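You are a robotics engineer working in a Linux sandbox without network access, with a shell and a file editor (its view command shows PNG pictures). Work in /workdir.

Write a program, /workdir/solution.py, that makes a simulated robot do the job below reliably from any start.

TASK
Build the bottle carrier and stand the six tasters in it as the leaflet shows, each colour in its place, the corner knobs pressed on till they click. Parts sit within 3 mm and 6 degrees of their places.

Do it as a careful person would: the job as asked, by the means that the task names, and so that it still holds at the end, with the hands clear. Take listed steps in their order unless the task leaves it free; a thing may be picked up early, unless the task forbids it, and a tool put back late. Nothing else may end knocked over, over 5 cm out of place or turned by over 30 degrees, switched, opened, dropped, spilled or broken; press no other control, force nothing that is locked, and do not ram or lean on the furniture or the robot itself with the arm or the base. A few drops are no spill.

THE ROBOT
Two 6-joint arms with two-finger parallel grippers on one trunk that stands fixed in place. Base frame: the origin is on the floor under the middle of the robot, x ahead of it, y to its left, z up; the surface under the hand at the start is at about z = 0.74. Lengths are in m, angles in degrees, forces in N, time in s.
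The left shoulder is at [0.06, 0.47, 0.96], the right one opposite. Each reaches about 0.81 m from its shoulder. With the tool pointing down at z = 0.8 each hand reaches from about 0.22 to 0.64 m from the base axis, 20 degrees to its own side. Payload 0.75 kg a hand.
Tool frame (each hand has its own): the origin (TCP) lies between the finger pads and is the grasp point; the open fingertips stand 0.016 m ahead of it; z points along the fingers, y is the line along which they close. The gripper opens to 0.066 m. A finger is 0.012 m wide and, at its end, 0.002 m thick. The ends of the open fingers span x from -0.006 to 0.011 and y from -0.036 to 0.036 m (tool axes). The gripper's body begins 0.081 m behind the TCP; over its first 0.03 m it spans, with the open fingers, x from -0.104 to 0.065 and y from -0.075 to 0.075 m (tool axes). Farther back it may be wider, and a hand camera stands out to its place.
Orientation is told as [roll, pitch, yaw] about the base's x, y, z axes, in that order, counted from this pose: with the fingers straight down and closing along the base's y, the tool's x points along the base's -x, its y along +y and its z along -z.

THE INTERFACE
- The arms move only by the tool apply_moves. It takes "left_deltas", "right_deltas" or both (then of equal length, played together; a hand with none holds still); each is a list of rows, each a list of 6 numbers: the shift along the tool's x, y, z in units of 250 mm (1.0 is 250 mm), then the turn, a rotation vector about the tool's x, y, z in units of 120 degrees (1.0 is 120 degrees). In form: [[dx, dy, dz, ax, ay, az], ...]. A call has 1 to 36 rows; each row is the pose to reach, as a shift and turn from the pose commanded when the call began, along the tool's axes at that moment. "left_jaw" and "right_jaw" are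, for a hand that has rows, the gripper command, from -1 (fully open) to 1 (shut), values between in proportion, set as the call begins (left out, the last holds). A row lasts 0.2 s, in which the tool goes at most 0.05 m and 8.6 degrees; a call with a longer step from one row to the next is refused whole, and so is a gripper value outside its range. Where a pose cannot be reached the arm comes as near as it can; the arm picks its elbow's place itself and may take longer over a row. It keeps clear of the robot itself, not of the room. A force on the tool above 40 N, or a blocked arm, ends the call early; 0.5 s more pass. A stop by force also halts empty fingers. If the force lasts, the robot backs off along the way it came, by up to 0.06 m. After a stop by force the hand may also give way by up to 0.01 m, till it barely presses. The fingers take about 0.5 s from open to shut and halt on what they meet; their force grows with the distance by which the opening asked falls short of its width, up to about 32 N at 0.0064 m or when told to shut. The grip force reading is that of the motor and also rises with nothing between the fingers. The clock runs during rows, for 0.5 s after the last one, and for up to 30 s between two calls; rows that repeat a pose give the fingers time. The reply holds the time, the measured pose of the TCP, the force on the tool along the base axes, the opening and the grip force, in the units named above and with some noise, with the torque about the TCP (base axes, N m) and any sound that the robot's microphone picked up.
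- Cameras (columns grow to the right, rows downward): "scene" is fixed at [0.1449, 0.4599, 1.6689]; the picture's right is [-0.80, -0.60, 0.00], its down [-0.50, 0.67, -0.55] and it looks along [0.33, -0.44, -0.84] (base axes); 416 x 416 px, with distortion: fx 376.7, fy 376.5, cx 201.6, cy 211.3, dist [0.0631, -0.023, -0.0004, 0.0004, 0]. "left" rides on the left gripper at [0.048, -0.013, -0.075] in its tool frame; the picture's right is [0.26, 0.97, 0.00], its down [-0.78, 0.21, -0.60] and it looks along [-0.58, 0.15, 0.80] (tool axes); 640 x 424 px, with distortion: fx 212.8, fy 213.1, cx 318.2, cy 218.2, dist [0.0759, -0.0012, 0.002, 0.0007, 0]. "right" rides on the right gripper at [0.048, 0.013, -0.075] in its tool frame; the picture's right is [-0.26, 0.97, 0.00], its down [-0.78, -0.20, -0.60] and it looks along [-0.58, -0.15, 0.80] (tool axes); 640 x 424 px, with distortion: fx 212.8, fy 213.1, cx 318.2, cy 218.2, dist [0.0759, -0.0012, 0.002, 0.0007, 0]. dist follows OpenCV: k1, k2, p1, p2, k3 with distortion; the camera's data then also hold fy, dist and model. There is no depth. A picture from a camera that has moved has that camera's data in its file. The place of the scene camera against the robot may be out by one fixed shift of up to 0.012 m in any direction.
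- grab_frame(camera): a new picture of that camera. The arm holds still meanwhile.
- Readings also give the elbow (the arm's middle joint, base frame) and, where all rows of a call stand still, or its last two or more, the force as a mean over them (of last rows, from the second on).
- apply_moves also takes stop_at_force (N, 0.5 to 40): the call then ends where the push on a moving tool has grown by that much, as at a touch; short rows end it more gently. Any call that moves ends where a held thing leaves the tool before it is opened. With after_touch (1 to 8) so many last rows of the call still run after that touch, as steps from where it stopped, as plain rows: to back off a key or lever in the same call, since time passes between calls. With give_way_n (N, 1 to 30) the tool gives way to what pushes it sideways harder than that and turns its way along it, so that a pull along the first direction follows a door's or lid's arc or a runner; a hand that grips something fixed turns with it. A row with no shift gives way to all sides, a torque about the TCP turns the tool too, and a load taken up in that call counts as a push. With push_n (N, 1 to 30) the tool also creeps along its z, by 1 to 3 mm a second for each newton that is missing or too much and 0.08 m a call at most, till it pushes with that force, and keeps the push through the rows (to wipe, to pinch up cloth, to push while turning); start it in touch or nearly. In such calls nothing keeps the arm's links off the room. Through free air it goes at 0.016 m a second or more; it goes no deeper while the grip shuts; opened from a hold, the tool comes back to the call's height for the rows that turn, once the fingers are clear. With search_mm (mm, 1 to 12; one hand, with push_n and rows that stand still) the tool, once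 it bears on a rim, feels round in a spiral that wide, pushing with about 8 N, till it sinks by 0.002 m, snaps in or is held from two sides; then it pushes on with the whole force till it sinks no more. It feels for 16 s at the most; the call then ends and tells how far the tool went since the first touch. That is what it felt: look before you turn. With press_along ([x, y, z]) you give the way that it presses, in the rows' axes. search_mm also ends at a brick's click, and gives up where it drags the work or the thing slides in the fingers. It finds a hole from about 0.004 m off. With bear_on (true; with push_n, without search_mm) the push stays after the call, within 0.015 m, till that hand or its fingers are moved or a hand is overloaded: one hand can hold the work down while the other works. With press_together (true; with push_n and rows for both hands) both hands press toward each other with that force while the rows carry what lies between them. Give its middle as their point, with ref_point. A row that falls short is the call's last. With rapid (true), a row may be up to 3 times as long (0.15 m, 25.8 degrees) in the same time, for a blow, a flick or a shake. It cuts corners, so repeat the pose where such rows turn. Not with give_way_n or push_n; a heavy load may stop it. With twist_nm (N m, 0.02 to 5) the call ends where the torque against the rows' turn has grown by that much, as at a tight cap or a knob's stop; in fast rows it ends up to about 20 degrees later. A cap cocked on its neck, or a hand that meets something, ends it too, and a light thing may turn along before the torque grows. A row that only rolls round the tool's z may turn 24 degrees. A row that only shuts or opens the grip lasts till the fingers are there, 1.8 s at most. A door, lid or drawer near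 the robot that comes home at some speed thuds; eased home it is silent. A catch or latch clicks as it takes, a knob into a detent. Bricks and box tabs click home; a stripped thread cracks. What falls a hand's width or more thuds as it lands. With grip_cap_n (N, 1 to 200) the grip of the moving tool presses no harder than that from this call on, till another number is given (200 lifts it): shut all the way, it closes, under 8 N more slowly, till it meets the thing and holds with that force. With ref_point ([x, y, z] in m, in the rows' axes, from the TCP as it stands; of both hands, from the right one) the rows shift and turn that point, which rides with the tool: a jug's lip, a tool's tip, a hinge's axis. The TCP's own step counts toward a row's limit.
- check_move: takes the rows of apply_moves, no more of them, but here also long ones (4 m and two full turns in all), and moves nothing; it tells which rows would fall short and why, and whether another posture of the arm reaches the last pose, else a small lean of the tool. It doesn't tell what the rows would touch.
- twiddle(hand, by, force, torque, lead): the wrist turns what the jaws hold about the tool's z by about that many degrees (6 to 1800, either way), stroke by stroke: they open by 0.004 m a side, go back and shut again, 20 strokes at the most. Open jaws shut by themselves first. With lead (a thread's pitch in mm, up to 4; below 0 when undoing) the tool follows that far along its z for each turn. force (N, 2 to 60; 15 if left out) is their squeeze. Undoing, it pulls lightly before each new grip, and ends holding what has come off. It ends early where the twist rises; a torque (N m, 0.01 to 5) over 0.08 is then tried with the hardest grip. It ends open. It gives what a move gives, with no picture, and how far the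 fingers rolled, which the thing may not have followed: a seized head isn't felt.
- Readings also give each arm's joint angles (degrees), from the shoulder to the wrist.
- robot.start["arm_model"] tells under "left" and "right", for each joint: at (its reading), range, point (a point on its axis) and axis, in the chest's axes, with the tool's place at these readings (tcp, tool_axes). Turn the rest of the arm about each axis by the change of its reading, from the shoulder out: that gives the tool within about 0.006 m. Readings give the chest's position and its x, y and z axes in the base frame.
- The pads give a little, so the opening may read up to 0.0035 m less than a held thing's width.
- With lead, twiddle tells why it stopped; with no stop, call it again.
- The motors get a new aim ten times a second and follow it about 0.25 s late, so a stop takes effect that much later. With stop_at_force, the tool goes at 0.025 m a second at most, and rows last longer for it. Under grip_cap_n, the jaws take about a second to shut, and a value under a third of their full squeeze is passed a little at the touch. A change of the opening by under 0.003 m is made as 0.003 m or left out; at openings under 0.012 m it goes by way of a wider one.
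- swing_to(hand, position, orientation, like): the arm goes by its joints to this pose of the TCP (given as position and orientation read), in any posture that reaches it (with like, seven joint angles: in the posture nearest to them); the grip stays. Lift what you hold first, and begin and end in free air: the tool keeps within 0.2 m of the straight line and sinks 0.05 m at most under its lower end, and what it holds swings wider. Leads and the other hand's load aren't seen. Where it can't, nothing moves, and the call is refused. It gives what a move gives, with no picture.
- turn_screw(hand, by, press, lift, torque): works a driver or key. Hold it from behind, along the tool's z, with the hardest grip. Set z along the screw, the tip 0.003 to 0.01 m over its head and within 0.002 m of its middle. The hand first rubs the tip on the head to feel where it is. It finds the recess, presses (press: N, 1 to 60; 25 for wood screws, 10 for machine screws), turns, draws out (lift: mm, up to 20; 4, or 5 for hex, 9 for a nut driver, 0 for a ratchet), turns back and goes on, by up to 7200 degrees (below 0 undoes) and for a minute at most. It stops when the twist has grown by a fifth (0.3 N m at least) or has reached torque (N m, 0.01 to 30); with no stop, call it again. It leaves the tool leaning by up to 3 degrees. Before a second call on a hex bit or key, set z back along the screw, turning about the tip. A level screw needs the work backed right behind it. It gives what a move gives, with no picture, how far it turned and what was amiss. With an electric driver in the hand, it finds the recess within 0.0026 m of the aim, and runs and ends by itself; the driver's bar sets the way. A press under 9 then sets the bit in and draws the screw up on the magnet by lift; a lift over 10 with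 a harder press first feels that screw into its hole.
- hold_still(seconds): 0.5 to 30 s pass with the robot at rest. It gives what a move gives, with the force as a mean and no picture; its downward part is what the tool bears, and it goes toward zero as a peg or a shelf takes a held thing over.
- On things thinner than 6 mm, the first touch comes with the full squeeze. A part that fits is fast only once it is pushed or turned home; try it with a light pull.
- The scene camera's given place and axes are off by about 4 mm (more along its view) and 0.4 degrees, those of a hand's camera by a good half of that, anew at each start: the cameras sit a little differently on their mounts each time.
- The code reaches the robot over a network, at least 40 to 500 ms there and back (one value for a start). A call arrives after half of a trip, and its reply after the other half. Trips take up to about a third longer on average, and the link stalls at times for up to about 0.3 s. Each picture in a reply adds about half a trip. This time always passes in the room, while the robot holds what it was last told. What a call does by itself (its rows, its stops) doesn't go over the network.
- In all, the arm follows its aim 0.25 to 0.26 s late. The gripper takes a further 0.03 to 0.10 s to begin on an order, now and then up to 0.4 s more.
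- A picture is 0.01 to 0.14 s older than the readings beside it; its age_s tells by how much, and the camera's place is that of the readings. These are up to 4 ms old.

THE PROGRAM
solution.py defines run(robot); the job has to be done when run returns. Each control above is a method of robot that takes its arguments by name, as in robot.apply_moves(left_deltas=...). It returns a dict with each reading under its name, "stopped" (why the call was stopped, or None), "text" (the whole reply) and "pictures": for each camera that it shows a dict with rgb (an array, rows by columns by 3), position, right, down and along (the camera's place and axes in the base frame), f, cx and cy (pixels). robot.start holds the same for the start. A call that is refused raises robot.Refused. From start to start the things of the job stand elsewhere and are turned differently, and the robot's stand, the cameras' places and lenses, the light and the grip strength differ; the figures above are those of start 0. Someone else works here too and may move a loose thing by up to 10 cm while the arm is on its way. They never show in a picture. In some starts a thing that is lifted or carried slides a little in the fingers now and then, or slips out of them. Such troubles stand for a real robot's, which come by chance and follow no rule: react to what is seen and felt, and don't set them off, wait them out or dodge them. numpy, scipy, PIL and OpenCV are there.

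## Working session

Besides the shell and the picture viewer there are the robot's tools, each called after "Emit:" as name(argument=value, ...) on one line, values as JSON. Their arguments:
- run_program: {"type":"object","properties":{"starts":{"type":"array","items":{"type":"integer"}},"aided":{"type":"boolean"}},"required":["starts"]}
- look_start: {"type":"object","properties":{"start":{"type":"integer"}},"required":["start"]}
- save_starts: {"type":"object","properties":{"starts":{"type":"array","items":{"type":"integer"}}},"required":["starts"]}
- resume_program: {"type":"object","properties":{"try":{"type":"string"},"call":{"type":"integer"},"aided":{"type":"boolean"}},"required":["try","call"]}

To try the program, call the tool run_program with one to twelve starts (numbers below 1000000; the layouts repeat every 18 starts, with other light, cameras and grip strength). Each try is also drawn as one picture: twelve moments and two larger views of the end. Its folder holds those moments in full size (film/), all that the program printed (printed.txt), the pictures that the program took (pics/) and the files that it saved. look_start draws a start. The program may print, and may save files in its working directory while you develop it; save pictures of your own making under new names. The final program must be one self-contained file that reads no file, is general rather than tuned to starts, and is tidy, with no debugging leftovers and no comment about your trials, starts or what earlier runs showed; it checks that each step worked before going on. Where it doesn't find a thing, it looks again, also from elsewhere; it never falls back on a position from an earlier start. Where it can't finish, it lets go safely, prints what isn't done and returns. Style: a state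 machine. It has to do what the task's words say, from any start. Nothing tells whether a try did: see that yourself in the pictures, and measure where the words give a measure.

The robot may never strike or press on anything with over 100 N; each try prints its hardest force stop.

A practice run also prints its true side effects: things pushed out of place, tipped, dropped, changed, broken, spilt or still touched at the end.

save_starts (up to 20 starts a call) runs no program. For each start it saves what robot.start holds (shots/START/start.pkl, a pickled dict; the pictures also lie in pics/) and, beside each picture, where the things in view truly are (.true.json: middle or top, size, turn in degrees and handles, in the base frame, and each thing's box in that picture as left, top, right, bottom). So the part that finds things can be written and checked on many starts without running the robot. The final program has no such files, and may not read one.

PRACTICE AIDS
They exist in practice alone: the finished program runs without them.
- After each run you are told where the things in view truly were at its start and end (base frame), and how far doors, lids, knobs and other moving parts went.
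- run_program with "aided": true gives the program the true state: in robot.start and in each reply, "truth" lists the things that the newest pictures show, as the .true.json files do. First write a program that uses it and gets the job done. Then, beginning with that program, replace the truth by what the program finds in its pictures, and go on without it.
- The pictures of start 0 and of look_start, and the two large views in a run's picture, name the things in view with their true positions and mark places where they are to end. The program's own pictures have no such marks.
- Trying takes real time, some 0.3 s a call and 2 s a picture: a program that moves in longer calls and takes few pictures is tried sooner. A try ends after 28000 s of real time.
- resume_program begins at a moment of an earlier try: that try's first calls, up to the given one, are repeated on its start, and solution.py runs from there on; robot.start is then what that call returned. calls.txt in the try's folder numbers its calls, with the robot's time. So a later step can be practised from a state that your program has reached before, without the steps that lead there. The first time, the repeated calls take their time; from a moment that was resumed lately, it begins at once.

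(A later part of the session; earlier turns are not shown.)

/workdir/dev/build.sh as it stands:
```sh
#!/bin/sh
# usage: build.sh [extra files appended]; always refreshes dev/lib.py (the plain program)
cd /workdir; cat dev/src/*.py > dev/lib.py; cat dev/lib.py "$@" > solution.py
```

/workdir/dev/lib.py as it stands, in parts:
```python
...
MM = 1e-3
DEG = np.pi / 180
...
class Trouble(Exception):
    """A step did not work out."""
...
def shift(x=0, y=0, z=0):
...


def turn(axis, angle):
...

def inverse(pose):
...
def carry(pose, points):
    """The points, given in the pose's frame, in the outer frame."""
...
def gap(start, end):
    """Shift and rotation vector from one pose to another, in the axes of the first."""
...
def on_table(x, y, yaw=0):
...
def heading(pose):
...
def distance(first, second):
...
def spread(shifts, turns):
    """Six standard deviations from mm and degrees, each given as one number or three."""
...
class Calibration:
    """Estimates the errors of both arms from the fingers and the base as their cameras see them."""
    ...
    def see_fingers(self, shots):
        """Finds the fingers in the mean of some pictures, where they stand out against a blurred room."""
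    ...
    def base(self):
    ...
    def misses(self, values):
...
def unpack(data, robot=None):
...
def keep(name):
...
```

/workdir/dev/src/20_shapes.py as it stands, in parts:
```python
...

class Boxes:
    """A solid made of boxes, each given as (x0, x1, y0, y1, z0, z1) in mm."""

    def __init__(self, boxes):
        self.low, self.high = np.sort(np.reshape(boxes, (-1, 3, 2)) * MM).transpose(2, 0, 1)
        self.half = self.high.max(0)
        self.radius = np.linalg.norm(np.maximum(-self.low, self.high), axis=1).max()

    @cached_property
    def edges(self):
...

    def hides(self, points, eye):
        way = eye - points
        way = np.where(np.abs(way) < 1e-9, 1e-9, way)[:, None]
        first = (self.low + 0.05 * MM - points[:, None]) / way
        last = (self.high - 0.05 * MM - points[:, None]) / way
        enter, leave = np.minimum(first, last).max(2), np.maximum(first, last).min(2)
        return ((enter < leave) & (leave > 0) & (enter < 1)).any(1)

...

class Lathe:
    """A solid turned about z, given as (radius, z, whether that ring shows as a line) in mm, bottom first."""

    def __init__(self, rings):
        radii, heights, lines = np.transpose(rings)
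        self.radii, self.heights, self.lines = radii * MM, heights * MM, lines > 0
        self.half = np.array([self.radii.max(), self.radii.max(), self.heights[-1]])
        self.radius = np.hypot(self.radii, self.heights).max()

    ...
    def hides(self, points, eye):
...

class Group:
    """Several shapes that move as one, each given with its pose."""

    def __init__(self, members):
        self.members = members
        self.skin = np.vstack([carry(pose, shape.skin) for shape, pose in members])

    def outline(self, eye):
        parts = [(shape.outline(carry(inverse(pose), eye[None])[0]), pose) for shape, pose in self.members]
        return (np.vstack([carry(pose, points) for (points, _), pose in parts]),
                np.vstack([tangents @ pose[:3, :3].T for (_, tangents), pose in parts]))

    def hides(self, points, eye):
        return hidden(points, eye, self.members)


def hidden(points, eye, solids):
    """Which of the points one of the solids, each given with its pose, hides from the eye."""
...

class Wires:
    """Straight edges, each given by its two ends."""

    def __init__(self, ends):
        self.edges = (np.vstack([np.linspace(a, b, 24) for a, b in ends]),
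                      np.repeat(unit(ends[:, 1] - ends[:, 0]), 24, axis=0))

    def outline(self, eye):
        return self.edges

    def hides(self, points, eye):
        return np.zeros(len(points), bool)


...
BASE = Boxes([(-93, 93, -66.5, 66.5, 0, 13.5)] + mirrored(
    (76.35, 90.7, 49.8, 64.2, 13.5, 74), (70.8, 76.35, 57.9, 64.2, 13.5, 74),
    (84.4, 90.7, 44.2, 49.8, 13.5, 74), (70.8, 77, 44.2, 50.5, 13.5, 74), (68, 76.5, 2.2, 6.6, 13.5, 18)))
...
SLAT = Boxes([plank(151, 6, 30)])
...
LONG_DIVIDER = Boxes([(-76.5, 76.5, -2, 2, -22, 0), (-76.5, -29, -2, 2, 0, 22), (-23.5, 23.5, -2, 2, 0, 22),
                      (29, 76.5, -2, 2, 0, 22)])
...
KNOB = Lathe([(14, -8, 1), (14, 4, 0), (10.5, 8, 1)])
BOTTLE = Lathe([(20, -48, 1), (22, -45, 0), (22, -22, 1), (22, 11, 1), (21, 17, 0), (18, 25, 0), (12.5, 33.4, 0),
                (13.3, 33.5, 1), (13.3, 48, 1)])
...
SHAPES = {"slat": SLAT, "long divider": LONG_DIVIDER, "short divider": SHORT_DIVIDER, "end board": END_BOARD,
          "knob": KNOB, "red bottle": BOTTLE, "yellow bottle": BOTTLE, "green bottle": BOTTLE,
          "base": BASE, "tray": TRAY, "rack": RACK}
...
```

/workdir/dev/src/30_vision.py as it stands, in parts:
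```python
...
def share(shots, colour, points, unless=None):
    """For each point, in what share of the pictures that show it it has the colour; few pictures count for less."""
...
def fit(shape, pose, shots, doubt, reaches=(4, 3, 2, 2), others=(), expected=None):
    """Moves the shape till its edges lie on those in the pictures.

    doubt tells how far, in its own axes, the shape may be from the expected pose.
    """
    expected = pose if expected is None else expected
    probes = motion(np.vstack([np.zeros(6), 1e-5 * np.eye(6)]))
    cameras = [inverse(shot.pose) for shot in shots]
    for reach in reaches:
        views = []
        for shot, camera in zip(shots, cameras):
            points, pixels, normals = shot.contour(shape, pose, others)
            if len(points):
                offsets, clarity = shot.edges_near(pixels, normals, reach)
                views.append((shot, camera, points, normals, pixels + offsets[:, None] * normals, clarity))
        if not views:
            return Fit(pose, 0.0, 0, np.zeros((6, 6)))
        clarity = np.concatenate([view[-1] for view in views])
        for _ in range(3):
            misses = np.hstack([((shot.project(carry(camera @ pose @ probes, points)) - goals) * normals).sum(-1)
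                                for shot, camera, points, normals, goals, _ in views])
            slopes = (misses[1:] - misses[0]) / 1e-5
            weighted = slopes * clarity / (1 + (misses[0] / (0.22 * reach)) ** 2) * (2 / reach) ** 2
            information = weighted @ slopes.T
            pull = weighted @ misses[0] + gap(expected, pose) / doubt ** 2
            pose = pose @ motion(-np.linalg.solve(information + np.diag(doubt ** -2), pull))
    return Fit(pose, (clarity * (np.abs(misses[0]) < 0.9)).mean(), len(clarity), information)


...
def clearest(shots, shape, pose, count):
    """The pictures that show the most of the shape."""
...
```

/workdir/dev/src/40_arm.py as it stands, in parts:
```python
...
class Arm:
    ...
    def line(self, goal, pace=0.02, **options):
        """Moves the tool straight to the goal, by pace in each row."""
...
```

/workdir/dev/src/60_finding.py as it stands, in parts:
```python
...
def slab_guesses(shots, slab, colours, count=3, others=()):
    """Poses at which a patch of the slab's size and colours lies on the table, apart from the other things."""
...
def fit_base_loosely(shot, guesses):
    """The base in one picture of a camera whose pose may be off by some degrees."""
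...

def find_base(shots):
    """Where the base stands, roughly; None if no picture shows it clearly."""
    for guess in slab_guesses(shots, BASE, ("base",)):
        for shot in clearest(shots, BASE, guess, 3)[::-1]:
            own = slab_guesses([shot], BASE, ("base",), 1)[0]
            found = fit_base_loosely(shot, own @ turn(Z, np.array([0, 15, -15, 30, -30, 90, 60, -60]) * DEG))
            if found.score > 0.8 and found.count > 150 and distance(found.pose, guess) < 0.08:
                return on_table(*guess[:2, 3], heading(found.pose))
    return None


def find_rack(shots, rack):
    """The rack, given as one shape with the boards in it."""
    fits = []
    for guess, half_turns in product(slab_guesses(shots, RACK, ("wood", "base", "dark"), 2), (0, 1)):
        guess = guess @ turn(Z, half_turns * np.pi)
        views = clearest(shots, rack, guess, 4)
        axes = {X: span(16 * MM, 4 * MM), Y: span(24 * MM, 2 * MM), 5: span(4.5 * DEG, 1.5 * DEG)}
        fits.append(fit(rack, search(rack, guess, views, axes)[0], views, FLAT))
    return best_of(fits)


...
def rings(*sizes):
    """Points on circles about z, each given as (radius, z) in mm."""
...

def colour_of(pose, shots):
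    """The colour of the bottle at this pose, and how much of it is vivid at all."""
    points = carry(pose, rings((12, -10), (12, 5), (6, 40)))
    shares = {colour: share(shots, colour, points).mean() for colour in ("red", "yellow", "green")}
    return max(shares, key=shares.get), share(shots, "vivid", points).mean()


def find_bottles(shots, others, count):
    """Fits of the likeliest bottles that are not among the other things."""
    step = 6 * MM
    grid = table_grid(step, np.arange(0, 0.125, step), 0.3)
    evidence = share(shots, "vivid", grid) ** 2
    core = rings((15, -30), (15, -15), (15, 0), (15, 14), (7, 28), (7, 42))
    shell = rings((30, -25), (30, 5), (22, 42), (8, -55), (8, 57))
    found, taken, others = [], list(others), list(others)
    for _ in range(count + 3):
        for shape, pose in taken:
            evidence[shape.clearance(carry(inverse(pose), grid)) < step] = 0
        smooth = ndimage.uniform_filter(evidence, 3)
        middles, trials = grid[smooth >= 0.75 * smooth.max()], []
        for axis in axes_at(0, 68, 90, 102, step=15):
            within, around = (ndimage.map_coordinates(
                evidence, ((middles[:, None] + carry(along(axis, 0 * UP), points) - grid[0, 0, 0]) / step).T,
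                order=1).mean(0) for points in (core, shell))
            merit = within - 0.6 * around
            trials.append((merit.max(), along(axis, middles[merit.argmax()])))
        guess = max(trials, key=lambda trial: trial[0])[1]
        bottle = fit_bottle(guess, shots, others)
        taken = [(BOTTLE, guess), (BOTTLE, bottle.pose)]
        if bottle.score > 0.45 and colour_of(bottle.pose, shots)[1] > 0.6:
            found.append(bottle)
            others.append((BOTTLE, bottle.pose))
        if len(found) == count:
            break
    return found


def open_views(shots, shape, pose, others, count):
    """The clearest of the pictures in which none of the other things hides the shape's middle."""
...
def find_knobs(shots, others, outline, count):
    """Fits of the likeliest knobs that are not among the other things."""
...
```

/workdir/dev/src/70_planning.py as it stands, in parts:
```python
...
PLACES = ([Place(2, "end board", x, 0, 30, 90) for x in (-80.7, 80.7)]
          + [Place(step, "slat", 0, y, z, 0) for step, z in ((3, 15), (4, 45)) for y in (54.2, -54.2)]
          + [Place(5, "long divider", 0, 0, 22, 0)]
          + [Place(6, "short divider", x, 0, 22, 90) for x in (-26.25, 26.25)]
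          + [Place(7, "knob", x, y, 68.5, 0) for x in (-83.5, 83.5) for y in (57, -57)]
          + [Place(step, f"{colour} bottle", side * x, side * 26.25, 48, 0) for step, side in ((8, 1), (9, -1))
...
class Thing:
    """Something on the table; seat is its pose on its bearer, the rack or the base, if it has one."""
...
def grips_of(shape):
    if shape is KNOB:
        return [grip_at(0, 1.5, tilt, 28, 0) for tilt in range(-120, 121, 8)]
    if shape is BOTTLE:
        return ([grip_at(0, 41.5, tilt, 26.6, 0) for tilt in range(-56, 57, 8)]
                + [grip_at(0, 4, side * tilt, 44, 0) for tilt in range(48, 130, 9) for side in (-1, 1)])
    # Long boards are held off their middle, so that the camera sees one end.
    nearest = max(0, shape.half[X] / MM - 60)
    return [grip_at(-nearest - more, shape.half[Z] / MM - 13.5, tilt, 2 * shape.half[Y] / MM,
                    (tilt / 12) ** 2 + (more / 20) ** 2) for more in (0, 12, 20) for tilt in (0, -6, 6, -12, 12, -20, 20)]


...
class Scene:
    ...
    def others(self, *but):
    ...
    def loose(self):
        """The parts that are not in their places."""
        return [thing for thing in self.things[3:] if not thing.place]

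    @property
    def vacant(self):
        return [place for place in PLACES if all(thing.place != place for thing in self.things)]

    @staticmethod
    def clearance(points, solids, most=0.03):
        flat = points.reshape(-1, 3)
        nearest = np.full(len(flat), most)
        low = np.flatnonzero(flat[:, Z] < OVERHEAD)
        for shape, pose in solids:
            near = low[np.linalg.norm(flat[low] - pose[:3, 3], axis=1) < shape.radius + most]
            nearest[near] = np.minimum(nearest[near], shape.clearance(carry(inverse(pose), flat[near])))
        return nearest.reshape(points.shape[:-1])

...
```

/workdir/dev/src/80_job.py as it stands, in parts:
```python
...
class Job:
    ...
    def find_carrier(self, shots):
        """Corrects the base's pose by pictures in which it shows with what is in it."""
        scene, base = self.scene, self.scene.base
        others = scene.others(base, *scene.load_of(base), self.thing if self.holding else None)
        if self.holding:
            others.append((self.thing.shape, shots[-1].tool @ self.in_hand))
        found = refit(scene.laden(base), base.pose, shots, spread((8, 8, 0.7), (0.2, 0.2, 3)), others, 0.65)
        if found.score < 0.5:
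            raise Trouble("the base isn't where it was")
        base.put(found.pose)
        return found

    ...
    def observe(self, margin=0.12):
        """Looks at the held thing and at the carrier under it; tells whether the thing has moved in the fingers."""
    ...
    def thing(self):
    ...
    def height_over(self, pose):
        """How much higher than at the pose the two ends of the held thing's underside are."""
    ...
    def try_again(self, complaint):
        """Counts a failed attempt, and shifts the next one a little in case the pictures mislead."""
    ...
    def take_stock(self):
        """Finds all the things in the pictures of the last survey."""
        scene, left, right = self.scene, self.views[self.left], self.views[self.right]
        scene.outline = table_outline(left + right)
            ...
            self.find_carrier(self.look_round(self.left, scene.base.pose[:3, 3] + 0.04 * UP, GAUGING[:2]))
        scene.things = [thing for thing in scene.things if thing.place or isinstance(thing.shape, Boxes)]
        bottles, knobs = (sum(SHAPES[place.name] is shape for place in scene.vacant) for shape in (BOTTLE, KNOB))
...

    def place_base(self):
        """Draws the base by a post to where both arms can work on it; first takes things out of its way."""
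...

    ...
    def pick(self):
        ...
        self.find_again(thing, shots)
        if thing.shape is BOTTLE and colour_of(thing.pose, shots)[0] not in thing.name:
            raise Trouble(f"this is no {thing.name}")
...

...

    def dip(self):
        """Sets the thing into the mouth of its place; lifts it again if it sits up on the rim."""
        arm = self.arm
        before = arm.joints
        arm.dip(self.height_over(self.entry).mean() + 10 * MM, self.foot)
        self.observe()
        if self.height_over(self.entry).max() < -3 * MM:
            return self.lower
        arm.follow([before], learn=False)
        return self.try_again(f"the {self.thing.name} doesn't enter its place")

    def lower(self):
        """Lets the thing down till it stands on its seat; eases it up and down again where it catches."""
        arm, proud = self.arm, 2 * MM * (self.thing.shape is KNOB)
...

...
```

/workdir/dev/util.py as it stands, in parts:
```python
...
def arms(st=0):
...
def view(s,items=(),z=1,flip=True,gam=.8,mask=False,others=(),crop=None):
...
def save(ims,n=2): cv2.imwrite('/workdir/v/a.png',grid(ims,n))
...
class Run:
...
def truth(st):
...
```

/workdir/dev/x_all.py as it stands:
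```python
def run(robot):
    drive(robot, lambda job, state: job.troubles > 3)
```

View /workdir/v/a.png

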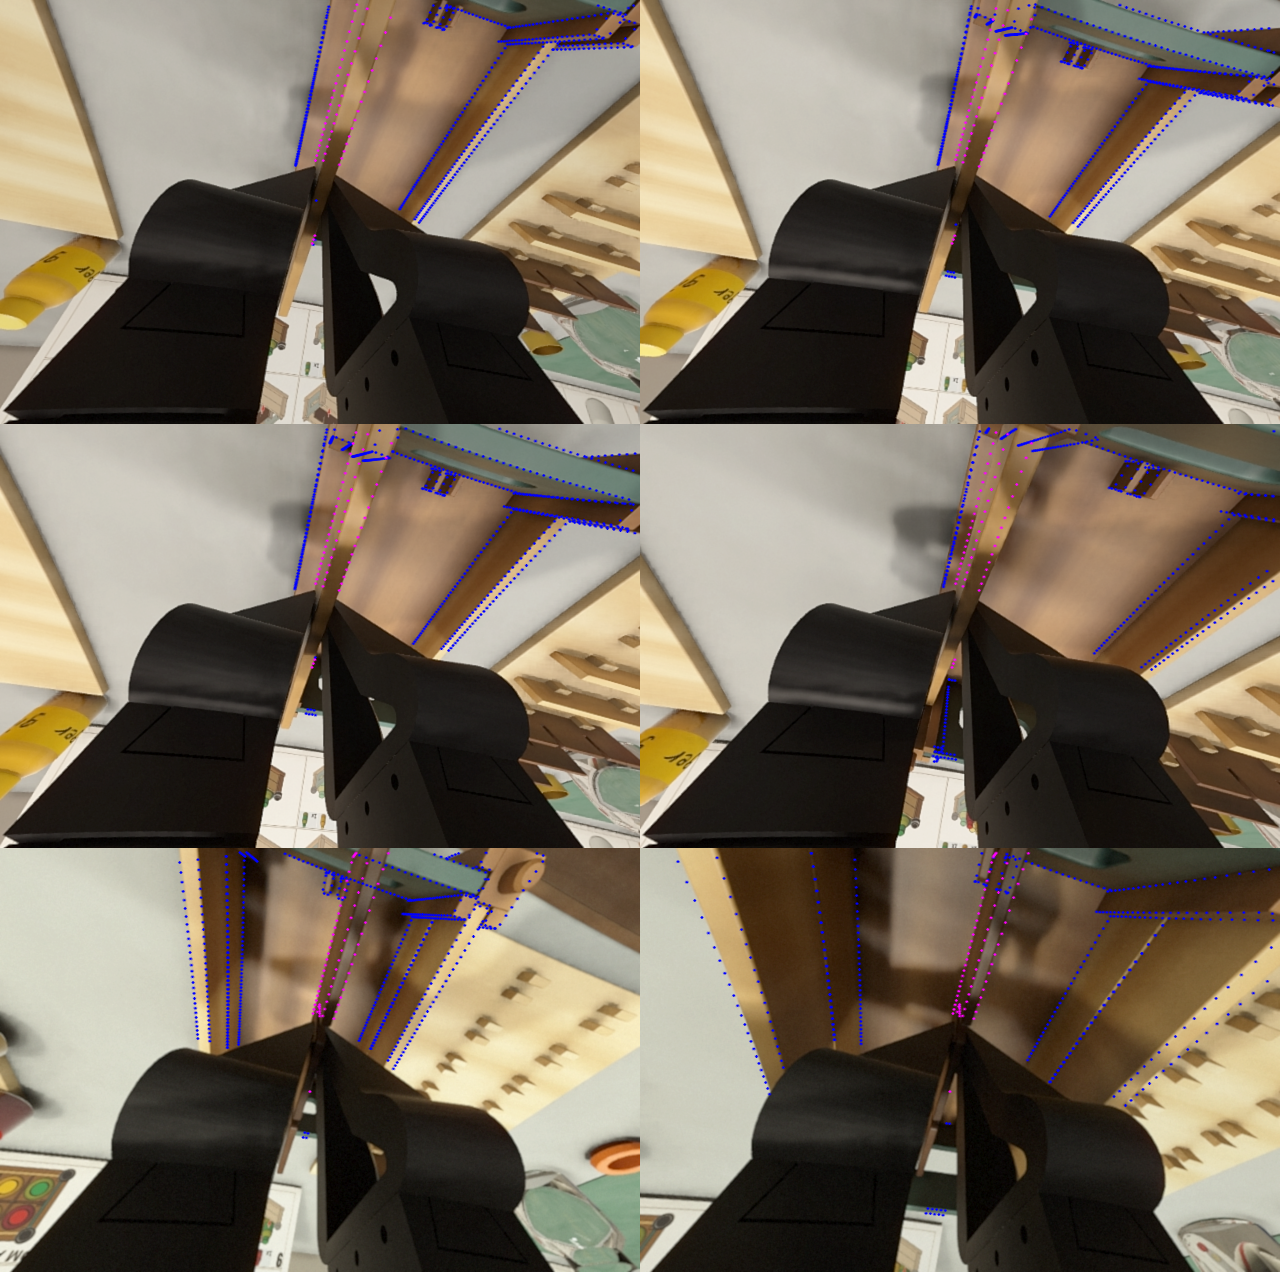

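```bash
cd /workdir
python - <<'E'
p='dev/src/20_shapes.py'; s=open(p).read()
s=s.replace('''class Boxes:
    """A solid''','''class Shape:
    def play(self, points):
        """How far these points of its edges may truly be from where the shape has them."""
        return np.zeros(len(points))


class Boxes(Shape):
    """A solid''').replace("class Lathe:","class Lathe(Shape):").replace("class Wires:","class Wires(Shape):")
s=s.replace('''class Group:
    """Several shapes that move as one, each given with its pose."""
''','''class Group(Shape):
    """Several shapes that move as one, each given with its pose; the others sit loosely in the first."""
''')
s=s.replace('''    def hides(self, points, eye):
        return hidden(points, eye, self.members)
''','''    def hides(self, points, eye):
        return hidden(points, eye, self.members)

    def play(self, points):
        shape, pose = self.members[0]
        return np.where(shape.clearance(carry(inverse(pose), points)) > 0.15 * MM, 0.8 * MM, 0)
''')
open(p,'w').write(s)
p='dev/src/30_vision.py'; s=open(p).read()
s=s.replace('''        clarity = np.concatenate([view[-1] for view in views])
''','''        clarity = np.concatenate([view[-1] for view in views])
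        play = np.concatenate([shape.play(points) * shot.focal[0] / carry(camera @ pose, points)[:, Z]
                               for shot, camera, points, *_ in views])
        scatter = np.hypot(0.22 * reach, play)
''')
s=s.replace("weighted = slopes * clarity / (1 + (misses[0] / (0.22 * reach)) ** 2) * (2 / reach) ** 2","weighted = slopes * clarity * 0.44 ** 2 / (scatter ** 2 + misses[0] ** 2)")
s=s.replace("(np.abs(misses[0]) < 0.9)","(np.abs(misses[0]) < np.hypot(0.9, play))")
open(p,'w').write(s)
p='dev/src/70_planning.py'; s=open(p).read()
s=s.replace('''    # Long boards are held off their middle, so that the camera sees one end.
    nearest = max(0, shape.half[X] / MM - 60)
''','''    # Long boards are held off their middle, so that the camera sees one end, and clear of any slot.
    nearest = {SLAT: 27, LONG_DIVIDER: 37}.get(shape, 1)
''').replace("for more in (0, 12, 20)","for more in (0, 10, 18)")
open(p,'w').write(s)
p='dev/src/80_job.py'; s=open(p).read()
a=s.index("    def dip(self)"); b=s.index("    def lower(self)")
s=s[:a]+'''    def dip(self):
        """Sets the thing into the mouth of its place, and makes sure that no end sits up on the rim."""
        arm = self.arm
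        arm.dip(self.height_over(self.entry).mean() + 10 * MM, self.foot)
        self.observe(0.06)
        entered = self.height_over(self.entry).max() < -3 * MM
        if entered and self.thing.shape is not KNOB:
            arm.line(self.entry @ shift(z=-22 * MM) @ inverse(self.in_hand), pace=0.004, learn=False)
            self.observe()
            entered = self.height_over(self.entry).max() < -12 * MM
        return self.lower if entered else self.try_again(f"the {self.thing.name} doesn't enter its place")

'''+s[b:]
a=s.index("        scene.things = [thing for thing in scene.things if thing.place"); b=s.index("    def place_base")
s=s[:a]+'''        for thing in [thing for thing in scene.loose if isinstance(thing.shape, Lathe)]:
            views = open_views(left + right, thing.shape, thing.pose, scene.others(thing, scene.tray), 4)
            found = fit(thing.shape, thing.pose, views, spread(3, (3, 3, 0.01)), others=scene.others(thing))
            if found.score < 0.55 or thing.shape is BOTTLE and colour_of(found.pose, views) != thing.name:
                scene.things.remove(thing)
        for bottle in find_bottles(right, scene.others(), scene.lacking(BOTTLE)):
            scene.things.append(Thing(colour_of(bottle.pose, right), bottle.pose))
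        for knob in find_knobs(right, scene.others(), scene.outline, scene.lacking(KNOB)):
            scene.things.append(Thing("knob", knob.pose))
        if sorted(thing.name for thing in scene.loose) != sorted(place.name for place in scene.vacant):
            raise Trouble("some parts don't show")
        return self.choose

'''+s[b:]
s=s.replace("colour_of(thing.pose, shots)[0] not in thing.name","colour_of(thing.pose, shots) != thing.name")
open(p,'w').write(s)
p='dev/src/60_finding.py'; s=open(p).read()
a=s.index("def colour_of"); b=s.index("def find_bottles")
s=s[:a]+'''def colour_of(pose, shots):
    """The name of the bottle at this pose, by its colour; None if little of it is vivid at all."""
    points = carry(pose, rings((12, -10), (12, 5), (6, 40)))
    colour = max(("red", "yellow", "green"), key=lambda colour: share(shots, colour, points).mean())
    return f"{colour} bottle" if share(shots, "vivid", points).mean() > 0.5 else None


'''+s[b:]
s=s.replace("colour_of(bottle.pose, shots)[1] > 0.6","colour_of(bottle.pose, shots)")
s=s.replace('''    for _ in range(count + 3):
        for shape''','''    for _ in range(count + 3):
        if len(found) == count:
            break
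        for shape''').replace('''        if len(found) == count:
            break
    return found''','''    return found''')
open(p,'w').write(s)
p='dev/src/70_planning.py'; s=open(p).read()
s=s.replace('''    @staticmethod
    def clearance''','''    def lacking(self, shape):
        """How many parts of this shape aren't known to be anywhere."""
        return sum(SHAPES[place.name] is shape for place in PLACES) - sum(thing.shape is shape for thing in self.things)

    @staticmethod
    def clearance''')
open(p,'w').write(s)
E
python dev/mk.py dev/x_all.py
cat > dev/t_c.py <<'E'
from util import *
for st in (0,5):
  R=Run(29,st); out=[]
  for i in sorted(R.log['obs'])[-22:]+([160] if st==5 else []):
    J=unpack(R.log['obs'][min(i,max(R.log['obs']))]); s=R[i]; b=J.scene.base.pose
    f=J.find_carrier([s]); out.append(f'{i}:{f.score:.2f}{(gap(b,f.pose)*U)[[0,1,5]].round(1)}')
  print(' '.join(out).replace('  ',' '))
# base finding
for n,st in ((29,5),(17,16)):
  R=Run(n,st,final=False); sh=[R[i] for i in range(6)]
  a=arms(0)['left']
  for s in sh: s.arm=a
  Calibration([a]).see_fingers(sh); tb=[t for t in truth(st) if 'base' in t['name']][0]['centre']
  for g in slab_guesses(sh,BASE,('base',)):
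    print(st,'guess',(g[:2,3]-tb[:2]).round(3),heading(g)/DEG)
  g=slab_guesses(sh,BASE,('base',))[0]; ims=[]
  for shot in clearest(sh,BASE,g,3)[::-1]:
    own=slab_guesses([shot],BASE,('base',),1)[0]; f=fit_base_loosely(shot,own@turn(Z,np.array([0,15,-15,30,-30,90,60,-60])*DEG)); print(f.score,f.count,(f.pose[:2,3]-tb[:2]).round(3),heading(f.pose)/DEG)
    ims.append(view(shot,[(BASE,f.pose)]))
  if st==5: keep=ims
save(keep[:2]+ims[:2],2)
E
cd dev; python t_c.py
```

```text
90:0.85[ 0.2 -0.1 -0. ] 91:0.82[ 0.3 -0.1 -0. ] 113:0.89[ 0.2 0. -0. ] 114:0.88[ 0.  0.1 -0. ] 115:0.85[ 0.  0.1 -0. ] 116:0.84[ 0.  0.1 -0. ] 121:0.86[-0. -0. -0.] 122:0.90[0. 0. 0.] 123:0.90[0.1 0. 0. ] 124:0.86[0.1 0.1 0.1] 125:0.87[ 0.2 -0.  0.1] 126:0.90[0.2 0. 0.1] 127:0.87[0.2 0. 0.1] 128:0.87[ 0.2 -0.  0. ] 133:0.88[ 0.1 0. -0. ] 134:0.85[ 0. 0. -0.] 135:0.82[ 0.1 0. -0. ] 136:0.78[ 0.1 -0. -0. ] 158:0.78[ 0. 0. -0.] 159:0.85[-0.  0.1 -0.1] 160:0.82[-0.1 0.1 -0. ] 161:0.82[-0.2 0.1 0. ]
88:0.88[-0. 0. 0.] 89:0.79[ 0.1 -0. -0. ] 90:0.97[ 0. -0. -0.] 91:0.94[0. 0. 0.] 92:0.89[-0. -0. -0.] 114:0.77[ 0. -0. 0.] 115:0.80[-0.1 -0. -0. ] 116:0.80[-0.1 -0.1 -0. ] 117:0.80[-0.1 -0.1 -0. ] 118:0.68[ 0. -0.1 -0. ] 140:0.63[-0.2 0.3 -0. ] 141:0.80[0. 0.1 0. ] 142:0.73[-0.2 0.1 -0. ] 143:0.74[-0.  0.1 -0. ] 148:0.72[-0. -0.1 0. ] 149:0.81[-0.2 -0.2 -0.1] 150:0.79[-0.2 -0.1 -0. ] 151:0.80[-0.1 -0. -0. ] 152:0.75[-0.1 -0. -0. ] 157:0.82[-0.1 0. -0. ] 158:0.77[-0.  0. -0.1] 159:0.72[-0.1 -0. -0.2] 160:0.61[-0.1 -0.1 -0.2]
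5 guess [-0.01  0.04] 14.999999999999998
5 guess [-0.01  0.04] 175.0
5 guess [-0.06  0.27] 84.99999999999999
0.7678785 773 [0.   0.02] 62.22692680256435
0.79359025 1073 [-0.03  0.02] 61.15622445075455
0.5178441 672 [0.02 0.03] 60.69206157139762
16 guess [-0.  0.] 70.0
16 guess [0.02 0.02] 165.0
16 guess [-0.17  0.32] 90.0
0.79602444 1084 [-0.  0.] 67.9778727448867
0.7584624 1074 [-0. -0.] 68.00045332638167
0.55024546 761 [-0. -0.] 69.24975413502105
```

View /workdir/v/a.png

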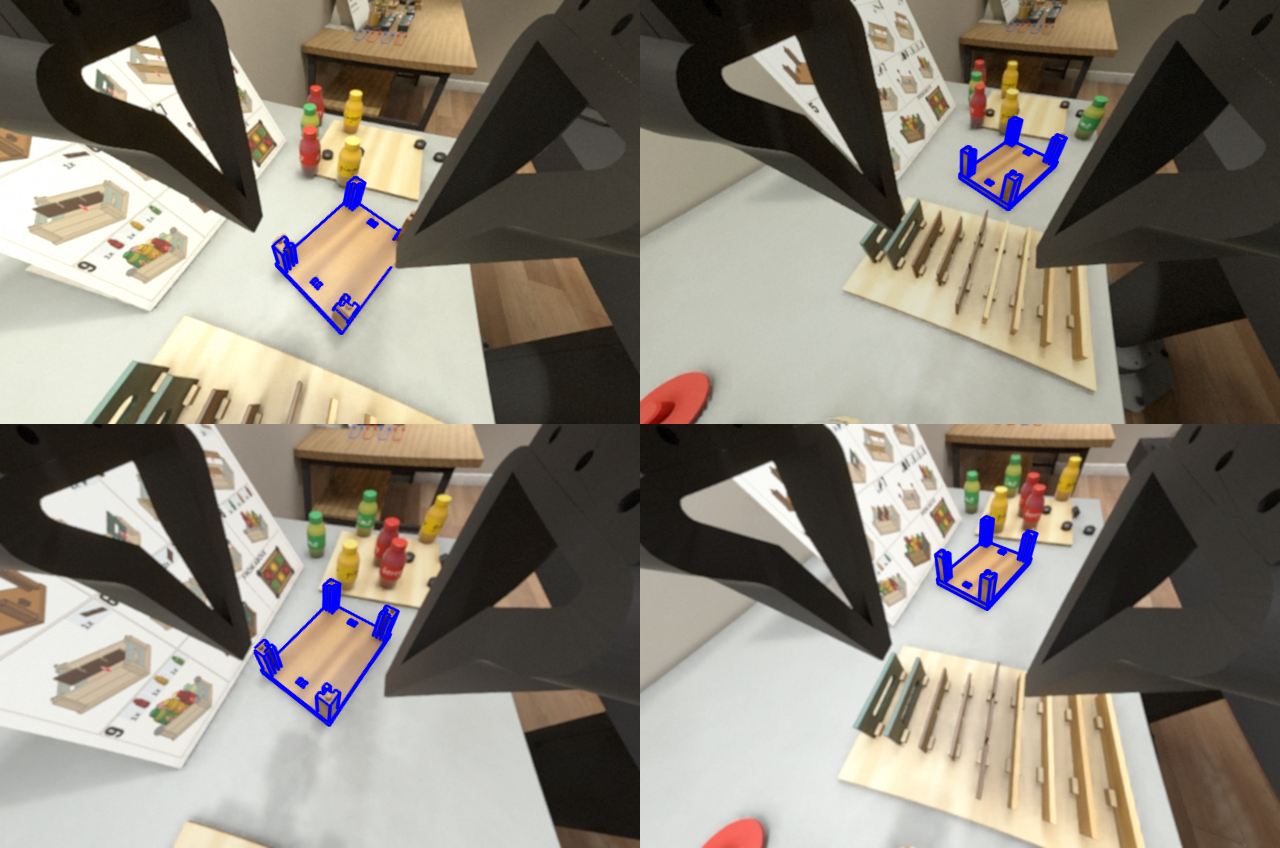

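```bash
cd /workdir; python - <<'E'
p='dev/src/60_finding.py'; s=open(p).read()
a=s.index("def find_base"); b=s.index("def find_rack")
s=s[:a]+'''def find_base(shots):
    """Where the base stands, roughly; None unless one picture shows it clearly or two agree on it."""
    for guess in slab_guesses(shots, BASE, ("base",)):
        headings = []
        for shot in clearest(shots, BASE, guess, 3)[::-1]:
            own = slab_guesses([shot], BASE, ("base",), 1)[0]
            found = fit_base_loosely(shot, own @ turn(Z, np.array([0, 15, -15, 30, -30, 90, 60, -60]) * DEG))
            if found.score > 0.7 and found.count > 150 and distance(found.pose, guess) < 0.08:
                if found.score > 0.82 or any(abs(np.sin(heading(found.pose) - other)) < 0.1 for other in headings):
                    return on_table(*guess[:2, 3], heading(found.pose))
                headings.append(heading(found.pose))
    return None


'''+s[b:]
open(p,'w').write(s)
E
python dev/mk.py dev/x_all.py
```

```text
(no output)
```

Emit:
run_program(starts=[0,1,2,5], aided=true)

```text
start 0: the program ran to its end; ended at 1201 s after 427 calls; force stops 0; side effects: carrier left is still touched; picture: runs/030_start0/film.png
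truly, at the start (base frame, m): carrier base middle [0.419, 0.043, 0.782], turned 22.0 degrees; side slat middle [0.332, 0.337, 0.765], turned -90.0 degrees; side slat middle [0.368, 0.337, 0.765], turned -90.0 degrees; side slat middle [0.404, 0.337, 0.765], turned -90.0 degrees; side slat middle [0.44, 0.337, 0.765], turned -90.0 degrees; long divider middle [0.476, 0.337, 0.772], turned -90.0 degrees; short divider middle [0.512, 0.336, 0.772], turned -90.0 degrees; short divider middle [0.548, 0.336, 0.772], turned -90.0 degrees; end board middle [0.584, 0.336, 0.78], turned -90.0 degrees; end board middle [0.62, 0.336, 0.78], turned -90.0 degrees; berry taster bottle middle [0.625, -0.239, 0.788], turned 167.0 degrees; ginger taster bottle middle [0.465, -0.302, 0.798], turned 130.0 degrees; lime taster bottle middle [0.544, -0.379, 0.798], turned 40.0 degrees; lime taster bottle middle [0.425, -0.23, 0.798], turned -108.0 degrees; ginger taster bottle middle [0.621, -0.387, 0.788], turned -149.0 degrees; berry taster bottle middle [0.286, -0.166, 0.788], turned 64.0 degrees
truly, at the end (base frame, m): carrier base middle [0.36, 0.043, 0.782], turned 58.0 degrees; side slat middle [0.407, 0.014, 0.769], turned -122.0 degrees; side slat middle [0.314, 0.07, 0.769], turned -122.0 degrees; side slat middle [0.411, 0.336, 0.765], turned -90.0 degrees; side slat middle [0.407, 0.014, 0.799], turned -122.0 degrees; long divider middle [0.483, 0.336, 0.772], turned -90.0 degrees; short divider middle [0.519, 0.336, 0.772], turned -90.0 degrees; short divider middle [0.555, 0.335, 0.772], turned -90.0 degrees; end board middle [0.403, 0.111, 0.784], turned -32.0 degrees; end board middle [0.318, -0.026, 0.784], turned 148.0 degrees; berry taster bottle middle [0.625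, -0.239, 0.788], turned 167.0 degrees; ginger taster bottle middle [0.465, -0.302, 0.798], turned 130.0 degrees; lime taster bottle middle [0.544, -0.379, 0.798], turned 40.0 degrees; lime taster bottle middle [0.425, -0.23, 0.798], turned -108.0 degrees; ginger taster bottle middle [0.621, -0.387, 0.788], turned -149.0 degrees; berry taster bottle middle [0.286, -0.166, 0.788], turned 64.0 degrees
pick: the fingers missed the slat
pick: the fingers missed the slat
pick: the fingers missed the slat
pick: the fingers missed the slat

start 1: the program ran to its end; ended at 2563 s after 994 calls; force stops 0; side effects: none; picture: runs/030_start1/film.png
truly, at the start (base frame, m): carrier base middle [0.396, 0.096, 0.782], turned 20.0 degrees; side slat middle [0.313, 0.336, 0.765], turned -78.0 degrees; side slat middle [0.348, 0.343, 0.765], turned -78.0 degrees; side slat middle [0.383, 0.351, 0.765], turned -78.0 degrees; side slat middle [0.419, 0.358, 0.765], turned -78.0 degrees; long divider middle [0.454, 0.365, 0.772], turned -78.0 degrees; short divider middle [0.489, 0.373, 0.772], turned -78.0 degrees; short divider middle [0.524, 0.38, 0.772], turned -78.0 degrees; end board middle [0.56, 0.387, 0.78], turned -78.0 degrees; end board middle [0.595, 0.395, 0.78], turned -78.0 degrees; berry taster bottle middle [0.497, -0.108, 0.798], turned 0.0 degrees; ginger taster bottle middle [0.308, -0.264, 0.788], turned -125.0 degrees; lime taster bottle middle [0.568, -0.29, 0.798], turned 174.0 degrees; lime taster bottle middle [0.423, -0.142, 0.798], turned -147.0 degrees; ginger taster bottle middle [0.66, -0.122, 0.762], turned 90.0 degrees; berry taster bottle middle [0.29, -0.091, 0.788], turned -156.0 degrees
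truly, at the end (base frame, m): carrier base middle [0.36, 0.054, 0.782], turned 3.0 degrees; side slat middle [0.358, 0.108, 0.769], turned 3.0 degrees; side slat middle [0.363, 0.0, 0.769], turned 3.0 degrees; side slat middle [0.357, 0.108, 0.799], turned 3.0 degrees; side slat middle [0.363, 0.0, 0.799], turned 3.0 degrees; long divider middle [0.359, 0.054, 0.776], turned 3.0 degrees; short divider middle [0.333, 0.053, 0.776], turned 93.0 degrees; short divider middle [0.386, 0.056, 0.776], turned 93.0 degrees; end board middle [0.279, 0.05, 0.784], turned -87.0 degrees; end board middle [0.44, 0.059, 0.784], turned 93.0 degrees; berry taster bottle middle [0.305, 0.079, 0.802], turned 165.0 degrees; ginger taster bottle middle [0.359, 0.082, 0.802], turned 146.0 degrees; lime taster bottle middle [0.309, 0.026, 0.802], turned 174.0 degrees; lime taster bottle middle [0.409, 0.083, 0.802], turned 108.0 degrees; ginger taster bottle middle [0.36, 0.029, 0.802], turned -154.0 degrees; berry taster bottle middle [0.414, 0.031, 0.802], turned 120.0 degrees
pick: the right arm was stopped: stopped in row 5 (right hand): the held thing left the tool; the commanded pose is now the measured one

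start 2: the program ran to its end; ended at 1835 s after 856 calls; force stops 0; side effects: none; picture: runs/030_start2/film.png
truly, at the start (base frame, m): carrier base middle [0.48, 0.04, 0.782], turned 159.0 degrees; side slat middle [0.3, 0.293, 0.765], turned -90.0 degrees; side slat middle [0.336, 0.293, 0.765], turned -90.0 degrees; side slat middle [0.372, 0.293, 0.765], turned -90.0 degrees; side slat middle [0.408, 0.293, 0.765], turned -90.0 degrees; long divider middle [0.444, 0.293, 0.772], turned -90.0 degrees; short divider middle [0.48, 0.293, 0.772], turned -90.0 degrees; short divider middle [0.516, 0.293, 0.772], turned -90.0 degrees; end board middle [0.552, 0.293, 0.78], turned -90.0 degrees; end board middle [0.588, 0.293, 0.78], turned -90.0 degrees; berry taster bottle middle [0.363, -0.409, 0.798], turned -154.0 degrees; ginger taster bottle middle [0.621, -0.429, 0.788], turned -2.0 degrees; lime taster bottle middle [0.441, -0.277, 0.798], turned 67.0 degrees; ginger taster bottle middle [0.606, -0.222, 0.788], turned -112.0 degrees; berry taster bottle middle [0.285, -0.421, 0.788], turned 76.0 degrees; corner knob middle [0.3, -0.212, 0.748], turned 25.0 degrees
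truly, at the end (base frame, m): carrier base middle [0.367, 0.042, 0.782], turned -176.0 degrees; side slat middle [0.364, 0.096, 0.769], turned 4.0 degrees; side slat middle [0.372, -0.012, 0.769], turned 4.0 degrees; side slat middle [0.363, 0.097, 0.799], turned 4.0 degrees; side slat middle [0.372, -0.012, 0.799], turned 4.0 degrees; long divider middle [0.367, 0.042, 0.776], turned 4.0 degrees; short divider middle [0.393, 0.044, 0.776], turned 92.0 degrees; short divider middle [0.341, 0.04, 0.776], turned 94.0 degrees; end board middle [0.287, 0.036, 0.784], turned 94.0 degrees; end board middle [0.448, 0.048, 0.784], turned 94.0 degrees; berry taster bottle middle [0.313, 0.065, 0.802], turned 115.0 degrees; ginger taster bottle middle [0.371, 0.017, 0.802], turned -2.0 degrees; lime taster bottle middle [0.419, 0.072, 0.802], turned 175.0 degrees; lime taster bottle middle [0.318, 0.014, 0.802], turned 67.0 degrees; ginger taster bottle middle [0.366, 0.066, 0.802], turned 9.0 degrees; berry taster bottle middle [0.419, 0.018, 0.802], turned 106.0 degrees

start 5: the program ran to its end; ended at 1056 s after 388 calls; force stops 0; side effects: carrier left is still touched; picture: runs/030_start5/film.png
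truly, at the start (base frame, m): carrier base middle [0.488, 0.016, 0.782], turned -114.0 degrees; side slat middle [0.35, 0.259, 0.765], turned -88.0 degrees; side slat middle [0.386, 0.26, 0.765], turned -88.0 degrees; side slat middle [0.422, 0.261, 0.765], turned -88.0 degrees; side slat middle [0.458, 0.262, 0.765], turned -88.0 degrees; long divider middle [0.494, 0.263, 0.772], turned -88.0 degrees; short divider middle [0.53, 0.264, 0.772], turned -88.0 degrees; short divider middle [0.566, 0.265, 0.772], turned -88.0 degrees; end board middle [0.602, 0.266, 0.78], turned -88.0 degrees; end board middle [0.638, 0.267, 0.78], turned -88.0 degrees; berry taster bottle middle [0.617, -0.152, 0.798], turned -162.0 degrees; ginger taster bottle middle [0.573, -0.342, 0.798], turned -93.0 degrees; lime taster bottle middle [0.657, -0.256, 0.788], turned 25.0 degrees; lime taster bottle middle [0.335, -0.195, 0.788], turned 43.0 degrees; ginger taster bottle middle [0.533, -0.149, 0.798], turned 118.0 degrees; berry taster bottle middle [0.678, -0.353, 0.788], turned 104.0 degrees
truly, at the end (base frame, m): carrier base middle [0.409, 0.08, 0.782], turned -172.0 degrees; side slat middle [0.402, 0.133, 0.769], turned 8.0 degrees; side slat middle [0.417, 0.026, 0.769], turned 9.0 degrees; side slat middle [0.424, 0.26, 0.765], turned -88.0 degrees; side slat middle [0.461, 0.261, 0.765], turned -88.0 degrees; long divider middle [0.495, 0.262, 0.772], turned -88.0 degrees; short divider middle [0.532, 0.263, 0.772], turned -88.0 degrees; short divider middle [0.568, 0.264, 0.772], turned -88.0 degrees; end board middle [0.329, 0.068, 0.784], turned -82.0 degrees; end board middle [0.488, 0.091, 0.784], turned -82.0 degrees; berry taster bottle middle [0.617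, -0.152, 0.798], turned -162.0 degrees; ginger taster bottle middle [0.573, -0.342, 0.798], turned -93.0 degrees; lime taster bottle middle [0.657, -0.256, 0.788], turned 25.0 degrees; lime taster bottle middle [0.335, -0.195, 0.788], turned 43.0 degrees; ginger taster bottle middle [0.533, -0.149, 0.798], turned 118.0 degrees; berry taster bottle middle [0.678, -0.353, 0.788], turned 104.0 degrees
calibrate: the base doesn't show
pick: the fingers missed the slat
pick: the fingers missed the slat
pick: the fingers missed the slat
```

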